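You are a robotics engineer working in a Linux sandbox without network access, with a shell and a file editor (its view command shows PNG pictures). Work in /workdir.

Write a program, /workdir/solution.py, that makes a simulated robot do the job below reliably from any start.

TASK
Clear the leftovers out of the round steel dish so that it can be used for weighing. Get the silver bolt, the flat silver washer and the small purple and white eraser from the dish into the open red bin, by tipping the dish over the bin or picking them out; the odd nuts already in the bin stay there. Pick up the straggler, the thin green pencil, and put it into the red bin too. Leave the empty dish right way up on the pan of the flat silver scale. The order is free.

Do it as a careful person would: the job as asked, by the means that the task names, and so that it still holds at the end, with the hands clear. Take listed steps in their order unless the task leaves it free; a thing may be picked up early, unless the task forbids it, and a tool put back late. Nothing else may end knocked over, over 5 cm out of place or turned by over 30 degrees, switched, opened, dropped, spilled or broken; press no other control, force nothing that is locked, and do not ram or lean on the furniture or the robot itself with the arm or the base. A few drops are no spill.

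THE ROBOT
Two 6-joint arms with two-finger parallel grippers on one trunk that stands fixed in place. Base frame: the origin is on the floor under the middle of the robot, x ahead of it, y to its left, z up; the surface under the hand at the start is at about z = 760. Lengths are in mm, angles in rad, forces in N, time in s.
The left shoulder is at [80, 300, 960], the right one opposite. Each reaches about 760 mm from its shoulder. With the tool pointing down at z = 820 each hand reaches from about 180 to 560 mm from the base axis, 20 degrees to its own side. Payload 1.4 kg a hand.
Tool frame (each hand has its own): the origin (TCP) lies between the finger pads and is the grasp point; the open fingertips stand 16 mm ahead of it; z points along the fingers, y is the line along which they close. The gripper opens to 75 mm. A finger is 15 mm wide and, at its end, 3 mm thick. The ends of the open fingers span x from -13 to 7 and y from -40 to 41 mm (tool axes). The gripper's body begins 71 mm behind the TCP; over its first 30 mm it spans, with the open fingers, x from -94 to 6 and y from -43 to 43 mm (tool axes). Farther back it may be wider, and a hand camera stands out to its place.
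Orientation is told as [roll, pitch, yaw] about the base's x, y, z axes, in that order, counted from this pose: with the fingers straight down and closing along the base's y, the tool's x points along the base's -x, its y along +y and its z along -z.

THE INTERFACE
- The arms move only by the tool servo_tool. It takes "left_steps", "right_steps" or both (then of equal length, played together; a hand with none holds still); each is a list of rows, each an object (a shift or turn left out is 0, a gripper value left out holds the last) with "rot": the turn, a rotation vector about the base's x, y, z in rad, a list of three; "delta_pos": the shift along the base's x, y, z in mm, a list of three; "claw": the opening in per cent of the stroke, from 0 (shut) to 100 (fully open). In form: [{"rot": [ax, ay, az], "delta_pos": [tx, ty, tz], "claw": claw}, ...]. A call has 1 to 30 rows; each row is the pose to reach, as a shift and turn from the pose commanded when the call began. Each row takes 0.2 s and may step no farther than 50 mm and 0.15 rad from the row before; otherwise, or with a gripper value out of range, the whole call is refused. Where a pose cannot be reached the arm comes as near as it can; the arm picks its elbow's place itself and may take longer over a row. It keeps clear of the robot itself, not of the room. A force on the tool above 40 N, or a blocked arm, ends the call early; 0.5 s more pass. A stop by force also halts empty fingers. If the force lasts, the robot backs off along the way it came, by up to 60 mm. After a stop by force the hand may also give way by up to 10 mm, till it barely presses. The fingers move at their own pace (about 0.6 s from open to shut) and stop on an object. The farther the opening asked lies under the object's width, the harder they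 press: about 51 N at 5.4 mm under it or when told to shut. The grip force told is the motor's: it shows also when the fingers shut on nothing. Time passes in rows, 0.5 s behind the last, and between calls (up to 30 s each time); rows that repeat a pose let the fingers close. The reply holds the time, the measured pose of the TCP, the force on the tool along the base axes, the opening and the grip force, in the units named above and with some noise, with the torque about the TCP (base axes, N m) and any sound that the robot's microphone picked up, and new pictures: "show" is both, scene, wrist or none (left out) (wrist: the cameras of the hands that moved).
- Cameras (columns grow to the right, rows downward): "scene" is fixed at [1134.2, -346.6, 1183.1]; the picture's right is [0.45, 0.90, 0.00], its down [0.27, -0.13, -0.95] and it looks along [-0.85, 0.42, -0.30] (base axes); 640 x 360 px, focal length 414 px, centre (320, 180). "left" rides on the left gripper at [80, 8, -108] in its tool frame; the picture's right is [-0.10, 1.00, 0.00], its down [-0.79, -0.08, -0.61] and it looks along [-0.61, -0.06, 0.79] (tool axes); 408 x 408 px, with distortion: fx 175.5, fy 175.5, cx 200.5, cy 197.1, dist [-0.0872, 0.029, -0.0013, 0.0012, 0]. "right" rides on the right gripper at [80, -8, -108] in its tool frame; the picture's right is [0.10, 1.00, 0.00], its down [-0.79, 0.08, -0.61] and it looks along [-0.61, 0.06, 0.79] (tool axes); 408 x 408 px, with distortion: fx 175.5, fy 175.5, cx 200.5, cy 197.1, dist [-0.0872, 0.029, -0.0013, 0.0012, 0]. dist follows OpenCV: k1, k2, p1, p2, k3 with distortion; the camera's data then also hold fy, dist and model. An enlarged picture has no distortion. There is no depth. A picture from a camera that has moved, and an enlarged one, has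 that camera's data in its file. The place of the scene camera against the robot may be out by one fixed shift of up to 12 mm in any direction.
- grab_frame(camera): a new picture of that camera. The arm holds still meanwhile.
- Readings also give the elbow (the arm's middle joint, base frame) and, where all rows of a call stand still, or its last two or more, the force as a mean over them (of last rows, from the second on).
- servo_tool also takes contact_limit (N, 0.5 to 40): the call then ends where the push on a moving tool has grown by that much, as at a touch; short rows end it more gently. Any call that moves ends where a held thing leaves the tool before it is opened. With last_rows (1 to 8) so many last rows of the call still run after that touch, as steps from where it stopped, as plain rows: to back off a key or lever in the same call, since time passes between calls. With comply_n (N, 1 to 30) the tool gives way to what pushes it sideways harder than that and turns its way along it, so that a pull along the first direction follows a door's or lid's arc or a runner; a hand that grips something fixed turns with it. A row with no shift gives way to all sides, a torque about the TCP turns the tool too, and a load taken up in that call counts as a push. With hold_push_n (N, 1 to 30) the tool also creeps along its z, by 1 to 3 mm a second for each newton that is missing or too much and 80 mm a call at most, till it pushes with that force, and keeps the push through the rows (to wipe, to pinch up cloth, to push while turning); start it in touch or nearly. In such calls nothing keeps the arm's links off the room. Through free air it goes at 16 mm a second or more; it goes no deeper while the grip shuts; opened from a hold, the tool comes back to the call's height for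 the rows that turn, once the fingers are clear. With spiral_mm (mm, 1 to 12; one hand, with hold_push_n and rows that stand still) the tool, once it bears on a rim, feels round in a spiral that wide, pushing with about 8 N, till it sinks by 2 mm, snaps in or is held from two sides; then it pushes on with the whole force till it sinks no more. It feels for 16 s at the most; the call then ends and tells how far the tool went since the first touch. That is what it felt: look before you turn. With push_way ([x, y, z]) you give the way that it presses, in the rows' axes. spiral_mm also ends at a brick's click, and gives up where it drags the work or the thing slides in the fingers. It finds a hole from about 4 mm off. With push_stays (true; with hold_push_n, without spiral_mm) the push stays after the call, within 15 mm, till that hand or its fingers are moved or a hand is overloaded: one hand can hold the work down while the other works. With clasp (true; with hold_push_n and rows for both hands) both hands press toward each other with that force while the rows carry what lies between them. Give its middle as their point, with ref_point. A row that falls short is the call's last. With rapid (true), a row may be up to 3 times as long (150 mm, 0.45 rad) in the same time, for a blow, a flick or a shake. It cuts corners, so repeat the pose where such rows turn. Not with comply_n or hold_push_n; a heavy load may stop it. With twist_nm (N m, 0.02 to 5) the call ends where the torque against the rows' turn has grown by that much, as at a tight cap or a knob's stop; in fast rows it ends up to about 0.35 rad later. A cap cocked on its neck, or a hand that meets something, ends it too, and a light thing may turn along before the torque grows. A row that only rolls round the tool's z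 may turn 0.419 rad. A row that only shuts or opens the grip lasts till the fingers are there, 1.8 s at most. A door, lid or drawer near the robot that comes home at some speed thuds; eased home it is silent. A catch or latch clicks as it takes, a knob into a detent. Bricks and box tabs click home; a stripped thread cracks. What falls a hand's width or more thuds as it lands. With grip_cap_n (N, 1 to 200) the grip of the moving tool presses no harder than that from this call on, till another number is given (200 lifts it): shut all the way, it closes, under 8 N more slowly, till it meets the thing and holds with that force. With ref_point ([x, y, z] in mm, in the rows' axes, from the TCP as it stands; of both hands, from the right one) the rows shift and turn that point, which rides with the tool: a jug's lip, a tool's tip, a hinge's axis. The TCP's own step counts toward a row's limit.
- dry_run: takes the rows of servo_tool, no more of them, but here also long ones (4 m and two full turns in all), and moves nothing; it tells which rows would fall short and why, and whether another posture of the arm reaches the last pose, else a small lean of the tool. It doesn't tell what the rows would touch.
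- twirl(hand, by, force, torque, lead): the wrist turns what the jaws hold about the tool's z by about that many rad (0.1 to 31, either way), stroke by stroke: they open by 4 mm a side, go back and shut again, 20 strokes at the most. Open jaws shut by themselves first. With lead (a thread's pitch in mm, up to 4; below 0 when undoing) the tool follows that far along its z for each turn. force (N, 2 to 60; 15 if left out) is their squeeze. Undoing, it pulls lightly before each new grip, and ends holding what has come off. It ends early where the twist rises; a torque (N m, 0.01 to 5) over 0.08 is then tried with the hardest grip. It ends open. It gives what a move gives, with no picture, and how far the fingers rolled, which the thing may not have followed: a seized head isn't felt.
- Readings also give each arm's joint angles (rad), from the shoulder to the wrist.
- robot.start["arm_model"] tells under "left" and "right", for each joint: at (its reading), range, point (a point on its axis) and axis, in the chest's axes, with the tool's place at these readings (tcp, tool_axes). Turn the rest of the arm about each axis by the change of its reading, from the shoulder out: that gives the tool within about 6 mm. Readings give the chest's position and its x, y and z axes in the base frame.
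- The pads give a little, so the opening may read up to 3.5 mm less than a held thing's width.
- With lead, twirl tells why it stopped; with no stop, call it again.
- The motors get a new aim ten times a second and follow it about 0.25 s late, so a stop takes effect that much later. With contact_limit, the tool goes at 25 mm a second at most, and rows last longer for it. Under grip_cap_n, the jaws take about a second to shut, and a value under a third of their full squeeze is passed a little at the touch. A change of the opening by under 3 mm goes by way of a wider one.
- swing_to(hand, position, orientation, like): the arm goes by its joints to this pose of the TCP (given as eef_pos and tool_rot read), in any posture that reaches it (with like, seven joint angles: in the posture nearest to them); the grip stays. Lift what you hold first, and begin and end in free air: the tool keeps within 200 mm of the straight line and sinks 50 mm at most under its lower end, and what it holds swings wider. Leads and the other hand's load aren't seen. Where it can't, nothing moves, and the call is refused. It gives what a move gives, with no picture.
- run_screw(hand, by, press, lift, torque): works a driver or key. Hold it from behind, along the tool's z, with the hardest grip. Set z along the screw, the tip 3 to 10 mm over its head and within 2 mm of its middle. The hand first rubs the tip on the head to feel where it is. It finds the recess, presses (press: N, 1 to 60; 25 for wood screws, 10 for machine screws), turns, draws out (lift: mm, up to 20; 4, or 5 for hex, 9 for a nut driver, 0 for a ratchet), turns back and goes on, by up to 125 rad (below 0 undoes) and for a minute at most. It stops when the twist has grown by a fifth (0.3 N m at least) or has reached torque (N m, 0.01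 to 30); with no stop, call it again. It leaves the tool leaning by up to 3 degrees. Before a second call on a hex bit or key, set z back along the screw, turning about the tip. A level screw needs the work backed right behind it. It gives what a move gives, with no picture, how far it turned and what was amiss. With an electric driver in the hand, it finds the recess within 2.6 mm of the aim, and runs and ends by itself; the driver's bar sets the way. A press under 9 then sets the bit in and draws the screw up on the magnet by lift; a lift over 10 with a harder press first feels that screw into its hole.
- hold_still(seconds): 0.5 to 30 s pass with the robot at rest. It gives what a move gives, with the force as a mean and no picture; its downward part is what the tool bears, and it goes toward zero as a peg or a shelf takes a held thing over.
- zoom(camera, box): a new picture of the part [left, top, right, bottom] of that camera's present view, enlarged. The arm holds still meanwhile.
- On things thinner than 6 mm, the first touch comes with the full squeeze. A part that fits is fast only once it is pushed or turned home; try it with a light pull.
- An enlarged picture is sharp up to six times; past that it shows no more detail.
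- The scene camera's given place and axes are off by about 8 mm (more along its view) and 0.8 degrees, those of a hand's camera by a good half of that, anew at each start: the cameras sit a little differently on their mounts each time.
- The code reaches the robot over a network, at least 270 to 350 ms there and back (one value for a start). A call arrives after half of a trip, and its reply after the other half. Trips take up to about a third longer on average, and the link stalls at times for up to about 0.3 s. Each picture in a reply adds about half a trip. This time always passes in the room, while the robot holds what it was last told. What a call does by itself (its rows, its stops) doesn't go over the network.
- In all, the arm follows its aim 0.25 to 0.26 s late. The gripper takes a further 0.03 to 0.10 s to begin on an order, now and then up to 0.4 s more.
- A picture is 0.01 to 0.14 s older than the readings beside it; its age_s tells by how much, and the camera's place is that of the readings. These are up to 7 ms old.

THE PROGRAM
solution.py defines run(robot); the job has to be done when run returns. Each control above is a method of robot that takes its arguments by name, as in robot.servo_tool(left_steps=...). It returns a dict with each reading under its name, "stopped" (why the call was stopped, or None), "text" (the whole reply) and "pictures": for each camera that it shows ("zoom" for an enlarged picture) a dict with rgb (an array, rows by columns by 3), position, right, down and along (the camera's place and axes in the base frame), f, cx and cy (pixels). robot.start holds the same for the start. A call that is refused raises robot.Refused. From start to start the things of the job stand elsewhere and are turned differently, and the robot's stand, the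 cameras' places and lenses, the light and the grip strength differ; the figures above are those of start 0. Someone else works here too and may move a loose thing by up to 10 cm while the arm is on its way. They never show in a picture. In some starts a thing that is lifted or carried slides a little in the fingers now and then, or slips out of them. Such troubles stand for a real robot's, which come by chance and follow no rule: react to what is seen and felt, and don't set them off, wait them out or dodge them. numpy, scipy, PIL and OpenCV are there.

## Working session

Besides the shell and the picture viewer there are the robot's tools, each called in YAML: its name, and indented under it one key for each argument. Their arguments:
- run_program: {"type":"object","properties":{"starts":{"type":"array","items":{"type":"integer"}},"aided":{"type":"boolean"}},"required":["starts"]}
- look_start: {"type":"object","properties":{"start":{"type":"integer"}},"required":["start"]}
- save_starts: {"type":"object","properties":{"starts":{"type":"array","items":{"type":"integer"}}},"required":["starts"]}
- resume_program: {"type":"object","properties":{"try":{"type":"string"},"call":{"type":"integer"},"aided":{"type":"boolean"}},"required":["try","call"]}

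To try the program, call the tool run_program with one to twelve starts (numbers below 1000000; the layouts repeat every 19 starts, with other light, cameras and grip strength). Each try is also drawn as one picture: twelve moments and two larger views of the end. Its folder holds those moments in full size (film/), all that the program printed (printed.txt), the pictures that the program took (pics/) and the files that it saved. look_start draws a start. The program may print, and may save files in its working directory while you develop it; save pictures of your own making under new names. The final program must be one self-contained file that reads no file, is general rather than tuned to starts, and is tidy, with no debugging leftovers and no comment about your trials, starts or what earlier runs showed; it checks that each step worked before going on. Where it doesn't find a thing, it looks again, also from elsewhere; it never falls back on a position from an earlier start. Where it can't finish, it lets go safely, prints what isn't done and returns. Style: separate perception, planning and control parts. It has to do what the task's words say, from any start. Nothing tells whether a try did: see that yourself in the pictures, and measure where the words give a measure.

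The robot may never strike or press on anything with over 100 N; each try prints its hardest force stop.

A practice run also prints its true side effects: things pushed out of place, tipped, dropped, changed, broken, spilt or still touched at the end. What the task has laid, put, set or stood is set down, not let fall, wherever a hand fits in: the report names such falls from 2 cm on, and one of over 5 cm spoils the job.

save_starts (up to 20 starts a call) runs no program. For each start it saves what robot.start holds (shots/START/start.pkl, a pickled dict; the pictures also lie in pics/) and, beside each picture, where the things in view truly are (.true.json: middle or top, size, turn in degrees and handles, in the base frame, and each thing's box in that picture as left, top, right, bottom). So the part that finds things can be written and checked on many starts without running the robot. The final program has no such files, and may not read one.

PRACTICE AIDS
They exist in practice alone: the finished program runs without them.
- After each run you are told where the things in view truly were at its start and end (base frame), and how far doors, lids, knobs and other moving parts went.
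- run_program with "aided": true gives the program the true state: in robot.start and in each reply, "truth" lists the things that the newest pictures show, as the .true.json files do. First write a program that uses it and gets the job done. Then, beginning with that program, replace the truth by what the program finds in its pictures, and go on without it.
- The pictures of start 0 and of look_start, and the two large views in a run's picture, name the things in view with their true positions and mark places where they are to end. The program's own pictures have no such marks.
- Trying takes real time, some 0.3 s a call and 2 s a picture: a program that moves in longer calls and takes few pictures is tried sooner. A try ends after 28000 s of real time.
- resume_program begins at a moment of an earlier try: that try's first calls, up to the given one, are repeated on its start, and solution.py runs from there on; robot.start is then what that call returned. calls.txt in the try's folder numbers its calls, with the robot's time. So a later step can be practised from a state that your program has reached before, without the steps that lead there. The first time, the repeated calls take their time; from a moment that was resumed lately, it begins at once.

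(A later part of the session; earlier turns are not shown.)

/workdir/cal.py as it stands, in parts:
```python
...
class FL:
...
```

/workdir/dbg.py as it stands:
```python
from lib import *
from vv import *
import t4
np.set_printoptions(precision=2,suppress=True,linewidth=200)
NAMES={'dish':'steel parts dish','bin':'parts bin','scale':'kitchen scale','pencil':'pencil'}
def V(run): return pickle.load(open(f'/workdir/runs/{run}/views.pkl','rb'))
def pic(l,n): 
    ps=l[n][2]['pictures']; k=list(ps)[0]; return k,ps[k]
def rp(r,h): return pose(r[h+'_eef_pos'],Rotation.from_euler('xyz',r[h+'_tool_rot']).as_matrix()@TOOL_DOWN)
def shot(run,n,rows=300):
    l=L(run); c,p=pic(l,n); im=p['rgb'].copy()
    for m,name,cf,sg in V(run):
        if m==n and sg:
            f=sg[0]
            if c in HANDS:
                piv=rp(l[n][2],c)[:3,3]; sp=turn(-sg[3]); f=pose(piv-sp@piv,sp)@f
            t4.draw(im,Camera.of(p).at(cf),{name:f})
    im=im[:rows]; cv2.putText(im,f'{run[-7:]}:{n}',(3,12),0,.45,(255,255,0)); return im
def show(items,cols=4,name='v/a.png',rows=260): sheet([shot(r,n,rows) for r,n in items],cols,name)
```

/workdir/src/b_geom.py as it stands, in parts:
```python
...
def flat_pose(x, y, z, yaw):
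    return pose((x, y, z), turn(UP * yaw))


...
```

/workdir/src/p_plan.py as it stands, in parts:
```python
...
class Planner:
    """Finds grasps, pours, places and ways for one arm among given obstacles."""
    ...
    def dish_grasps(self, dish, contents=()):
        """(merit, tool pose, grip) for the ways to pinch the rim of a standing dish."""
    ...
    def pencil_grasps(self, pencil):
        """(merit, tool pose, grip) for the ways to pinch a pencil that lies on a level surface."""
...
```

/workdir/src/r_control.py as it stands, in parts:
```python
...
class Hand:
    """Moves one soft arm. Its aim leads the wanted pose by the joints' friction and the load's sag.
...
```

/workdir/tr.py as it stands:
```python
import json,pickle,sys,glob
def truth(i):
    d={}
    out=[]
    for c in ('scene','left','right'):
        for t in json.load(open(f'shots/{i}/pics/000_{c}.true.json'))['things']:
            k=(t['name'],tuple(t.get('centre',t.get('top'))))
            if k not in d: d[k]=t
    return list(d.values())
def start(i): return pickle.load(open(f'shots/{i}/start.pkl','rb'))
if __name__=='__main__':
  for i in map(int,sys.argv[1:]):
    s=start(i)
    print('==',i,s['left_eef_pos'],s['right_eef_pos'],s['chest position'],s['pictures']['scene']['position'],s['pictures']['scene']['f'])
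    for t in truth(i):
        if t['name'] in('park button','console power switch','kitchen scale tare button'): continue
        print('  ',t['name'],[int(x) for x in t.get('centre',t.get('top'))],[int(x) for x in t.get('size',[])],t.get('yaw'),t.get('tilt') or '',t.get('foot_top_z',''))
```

View /workdir/v/a.png

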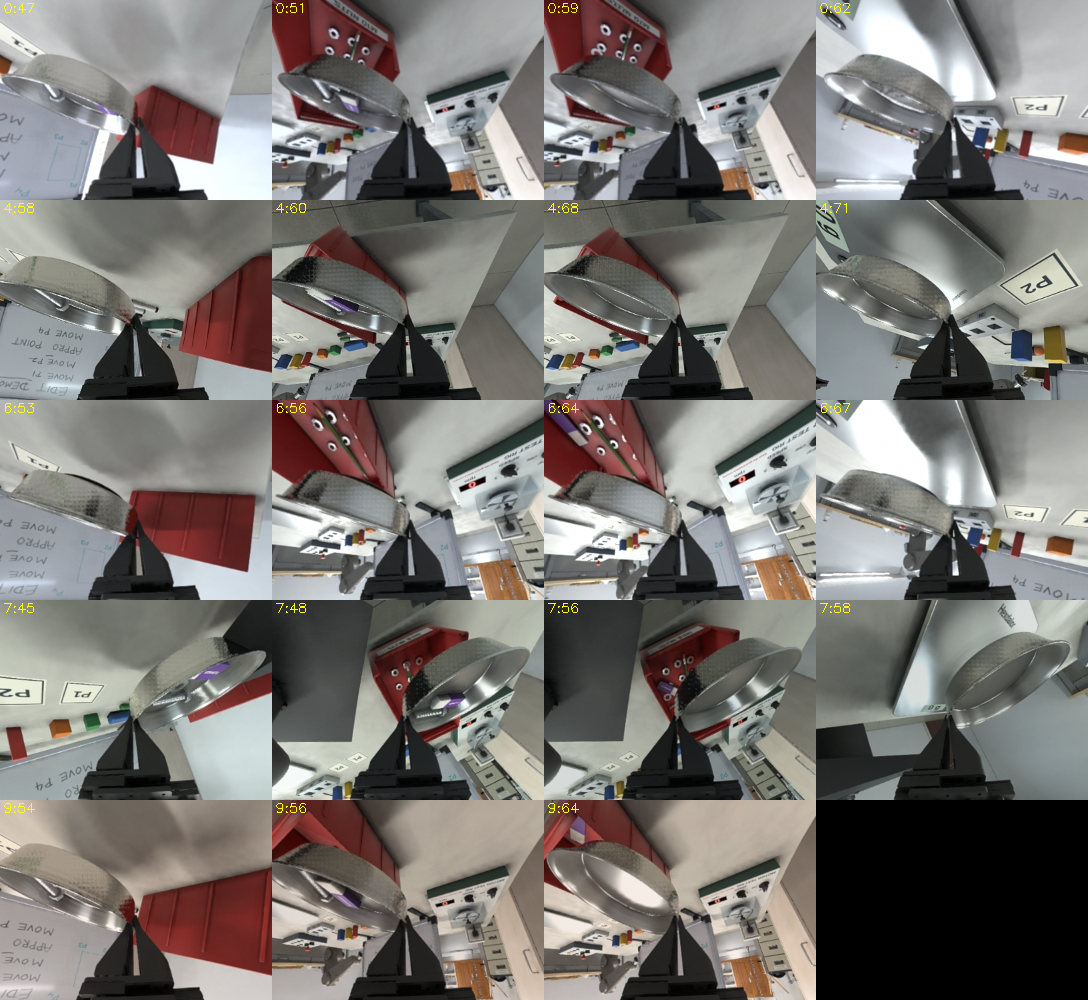

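```bash
cd /workdir && cat > t22.py <<'E'
from cal import *
for run in ['007_start0']+['008_start%d'%i for i in (2,4,6,7,9,11,12)]:
    txt=open(f'runs/{run}/out.txt').read().split('\n'); l=L(run)
    n0=[int(x.split()[0]) for x in txt if 'shut dish' in x][0]
    print(run,'F',l[n0][2]['left_grasp_force'],[r['left_grip_width'] for n,k,r in l[n0:n0+22] if n=='servo_tool' and r['left_grip_width']<10])
    grip=None
    for x in txt:
        if ' held ' in x: print('     ',x[:75])
E
python t22.py; grep -n "slid\|slip" -r runs/008_start9/calls.txt runs/008_start2/calls.txt runs/008_start9/printed.txt | head -5; ls runs/008_start9
```

```text
007_start0 F 50.6 [4.4, 4.4, 4.4, 4.3, 4.3, 4.2, 4.2, 4.2, 4.3, 4.3, 4.3, 4.3, 3.8, 4.1, 3.9, 3.7, 3.7, 3.7]
       47 106.9 held 0.56 [0.18 0.62 4.05] [-3.51 -7.24  0.31] s dish[504, 116, 8
       51 116.5 held 0.62 [ 1.18  0.92 -0.24] [ 0.49  0.26 -0.21] s dish[448, 438
       59 135.2 held 0.62 [-0.16 -0.25  1.26] [ 0.17 -0.66 -0.77] s dish[448, 435
       62 143.6 held 0.63 [-0.34 -1.55  2.83] [-0.87  0.26  0.33] s dish[504, -17
008_start2 F 51.9 [3.1, 0.0]
         STOPPED stopped in row 8 (left hand): the held thing left the tool; the 
      <run_path>.Setback: the left arm was stopped: stopped in row 8 (left hand):
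008_start4 F 57.1 [3.8, 3.8, 3.5, 3.5, 3.1, 3.1, 3.1, 3.1, 2.8, 2.8, 2.8, 2.8, 2.8, 2.8, 2.8, 2.8]
       58 128.1 held 0.72 [ 4.51  1.99 -3.28] [ 2.4  -6.67  2.13] s dish[457, 219
       60 133.4 held 0.81 [ 1.24 -0.19 -3.02] [1.57 1.08 1.56] s dish[326, 547, 9
       68 152.3 held 0.79 [ 0.34 -1.24  3.16] [-0.85 -6.11 -0.99] s dish[327, 547
       71 161.1 held 0.79 [ 0.49 -0.35  2.21] [-0.5   0.28 -0.58] s dish[464, -76
008_start6 F 51.1 [3.3, 3.3, 3.3, 3.3, 3.3, 3.3, 3.3, 3.3, 3.3, 3.3, 3.3, 3.3, 3.6, 3.6, 3.6, 3.6, 3.6, 3.6]
       53 113.6 held 0.71 [-1.37  1.11  0.42] [-3.49 -0.13  1.34] s dish[507, 81,
       56 122.8 held 0.77 [-0.81  0.61 -0.16] [-1.06 -0.65  0.02] s dish[492, 364
       64 141.2 held 0.71 [ 1.34 -0.02 -0.91] [1.03 0.73 0.73] s dish[493, 363, 9
       67 149.1 held 0.72 [3.8  1.19 0.3 ] [ 1.55  2.   -0.14] s dish[502, -215, 
008_start7 F 58.0 [3.7, 3.1, 2.6, 2.6, 2.6, 2.6, 2.6, 2.6, 2.6, 2.6, 2.6, 2.1, 2.1, 2.1, 2.1, 2.1, 2.1]
       45 101.1 held 0.57 [ 1.04 -2.58  0.33] [ 1.86 -4.86 -0.16] s dish[246, 412
       48 108.3 held 0.59 [-3.04 -0.37 -0.25] [ 2.64 -2.75 -0.05] s dish[-34, 532
       56 127.0 held 0.63 [-0.93 -1.77 -0.25] [1.06 0.18 1.74] s dish[-33, 533, 9
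       58 133.5 held 0.54 [ 0.25 -0.52  3.81] [2.58 1.34 0.47] s dish[469, 214, 8
008_start9 F 59.0 [3.1, 3.1, 2.5, 2.5, 2.5, 2.5, 2.5, 2.5, 2.2, 2.1]
       54 120.2 held 0.67 [-5.63 -0.44  2.56] [-4.96  0.79 -0.1 ] s dish[504, 172
       56 126.6 held 0.56 [-1.37 -0.01  1.12] [-0.46 -0.03 -1.66] s dish[405, 476
       64 144.8 held 0.44 [ 2.27 -0.15  0.43] [ 1.18 23.87 -1.06] s dish[410, 472
008_start11 F 50.0 [4.5, 4.5, 4.5, 4.5, 4.5, 4.5, 4.5, 4.0, 4.0, 4.0, 4.0, 3.5, 3.5, 2.3, 2.3, 2.3, 2.3, 2.3]
       58 123.0 held 0.57 [-1.71  2.64 -4.1 ] [-1.75  0.98  1.75] s dish[535, 106
       63 132.4 held 0.62 [ 2.   -0.74  4.49] [-0.41 -4.49 -0.93] s dish[465, 465
       71 150.2 held 0.62 [-3.79 -1.47 -1.26] [-2.24 -5.92  1.33] s dish[473, 463
       74 158.5 held 0.60 [ 1.36 -1.75  1.6 ] [ 0.46 -0.16  0.6 ] s dish[537, -17
008_start12 F 50.5 [4.4, 4.4, 3.5, 3.5, 3.5, 3.5, 3.5, 3.5, 3.5, 3.5, 3.8, 3.8, 3.0, 3.0, 3.0, 3.0, 3.0]
       19  45.2 held 0.75 [ 3.8  -0.55  2.47] [-1.69 -2.41  1.36] s dish[516, 112
       22  51.9 held 0.85 [ 0.6  -0.24 -6.9 ] [-2.71  0.36 -3.18] s dish[477, 279
       30  70.3 held 0.83 [-0.37 -0.93 -1.62] [-0.42 -0.03 -0.64] s dish[475, 281
       33  78.9 held 0.66 [1.89 0.58 3.02] [ 0.64 -2.52  0.53] s dish[515, -194, 
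calls.txt
film
film.png
log.pkl
out.txt
pics
printed.txt
solution.py
views.pkl
```

```bash
cd /workdir
cat > t23.py <<'E'
from cal import *
from tr import *
s=start(0); arm=Hand(FL(s),'left').arm; P=Planner(arm,{})
print('dish'); print('     ',*['%5d'%y for y in range(-250,151,50)])
for x in range(400,701,50):
    o=[]
    for y in range(-250,151,50):
        g=P.dish_grasps(flat_pose(x,y,760,0)); o.append('%5.1f'%g[0][0] if g else '    -')
    print('%5d'%x,*o)
for yaw in (0,45,90,135):
  print('pencil',yaw)
  for x in range(450,701,50):
    o=[]
    for y in range(-250,151,50):
        g=P.pencil_grasps(flat_pose(x,y,760,np.radians(yaw))); o.append('%5.1f'%g[0][0] if g else '    -')
    print('%5d'%x,*o)
print(np.degrees(arm.limits).round())
E
python t23.py
```

```text
dish
       -250  -200  -150  -100   -50     0    50   100   150
  400  -0.0  -0.0  -0.0  -0.0  -0.0  -0.0  -0.0  -0.0  -0.0
  450  -0.1  -0.0  -0.0  -0.0  -0.0  -0.0  -0.0  -0.0  -0.0
  500  -0.1  -0.1  -0.0  -0.0  -0.0  -0.0  -0.0  -0.0  -0.0
  550     -  -0.1  -0.1  -0.0  -0.0  -0.0  -0.0  -0.0  -0.0
  600     -     -  -0.1  -0.1  -0.0  -0.0  -0.0  -0.0  -0.0
  650     -     -     -  -0.1  -0.1  -0.1  -0.0  -0.0  -0.0
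  700     -     -     -     -     -  -0.1  -0.1  -0.1  -0.1
pencil 0
  450     -  -0.7  -0.2  -0.1  -0.1  -0.0  -0.0  -0.0  -0.0
  500     -     -  -0.6  -0.2  -0.1  -0.1  -0.1  -0.0  -0.0
  550     -     -  -1.2  -0.6  -0.2  -0.1  -0.1  -0.1  -0.1
  600     -     -     -  -1.1  -0.5  -0.2  -0.2  -0.1  -0.1
  650     -     -     -     -     -  -0.7  -0.2  -0.2  -0.2
  700     -     -     -     -     -     -  -1.3  -0.7  -0.3
pencil 45
  450     -     -     -  -0.6  -0.4  -0.0  -0.0  -0.0  -0.0
  500     -     -     -     -  -0.6  -0.4  -0.1  -0.0  -0.0
  550     -     -     -     -     -  -0.6  -0.4  -0.1  -0.1
  600     -     -     -     -     -     -  -0.8  -0.5  -0.2
  650     -     -     -     -     -     -     -  -1.3  -0.6
  700     -     -     -     -     -     -     -     -     -
pencil 90
  450  -1.1  -0.5  -0.2  -0.1  -0.1  -0.0  -0.0  -0.0  -0.0
  500     -  -1.1  -0.6  -0.2  -0.2  -0.1  -0.1  -0.0  -0.0
  550     -     -     -  -0.7  -0.6  -0.3  -0.2  -0.1  -0.1
  600     -     -     -     -     -  -0.7  -0.6  -0.5  -0.5
  650     -     -     -     -     -     -     -     -     -
  700     -     -     -     -     -     -     -     -     -
pencil 135
  450  -0.7  -0.2  -0.2  -0.1  -0.1  -0.0  -0.0  -0.0  -0.0
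  500     -  -0.3  -0.2  -0.2  -0.1  -0.1  -0.1  -0.0  -0.0
  550     -     -  -0.3  -0.2  -0.2  -0.1  -0.1  -0.1  -0.1
  600     -     -     -  -0.5  -0.2  -0.2  -0.2  -0.1  -0.1
  650     -     -     -     -  -1.2  -0.4  -0.2  -0.2  -0.2
  700     -     -     -     -     -     -  -1.4  -0.7  -0.7
[[-173.  148.]
 [ -88.  118.]
 [ -12.  161.]
 [ -74.  102.]
 [ -88.   88.]
 [-118.  118.]]
```

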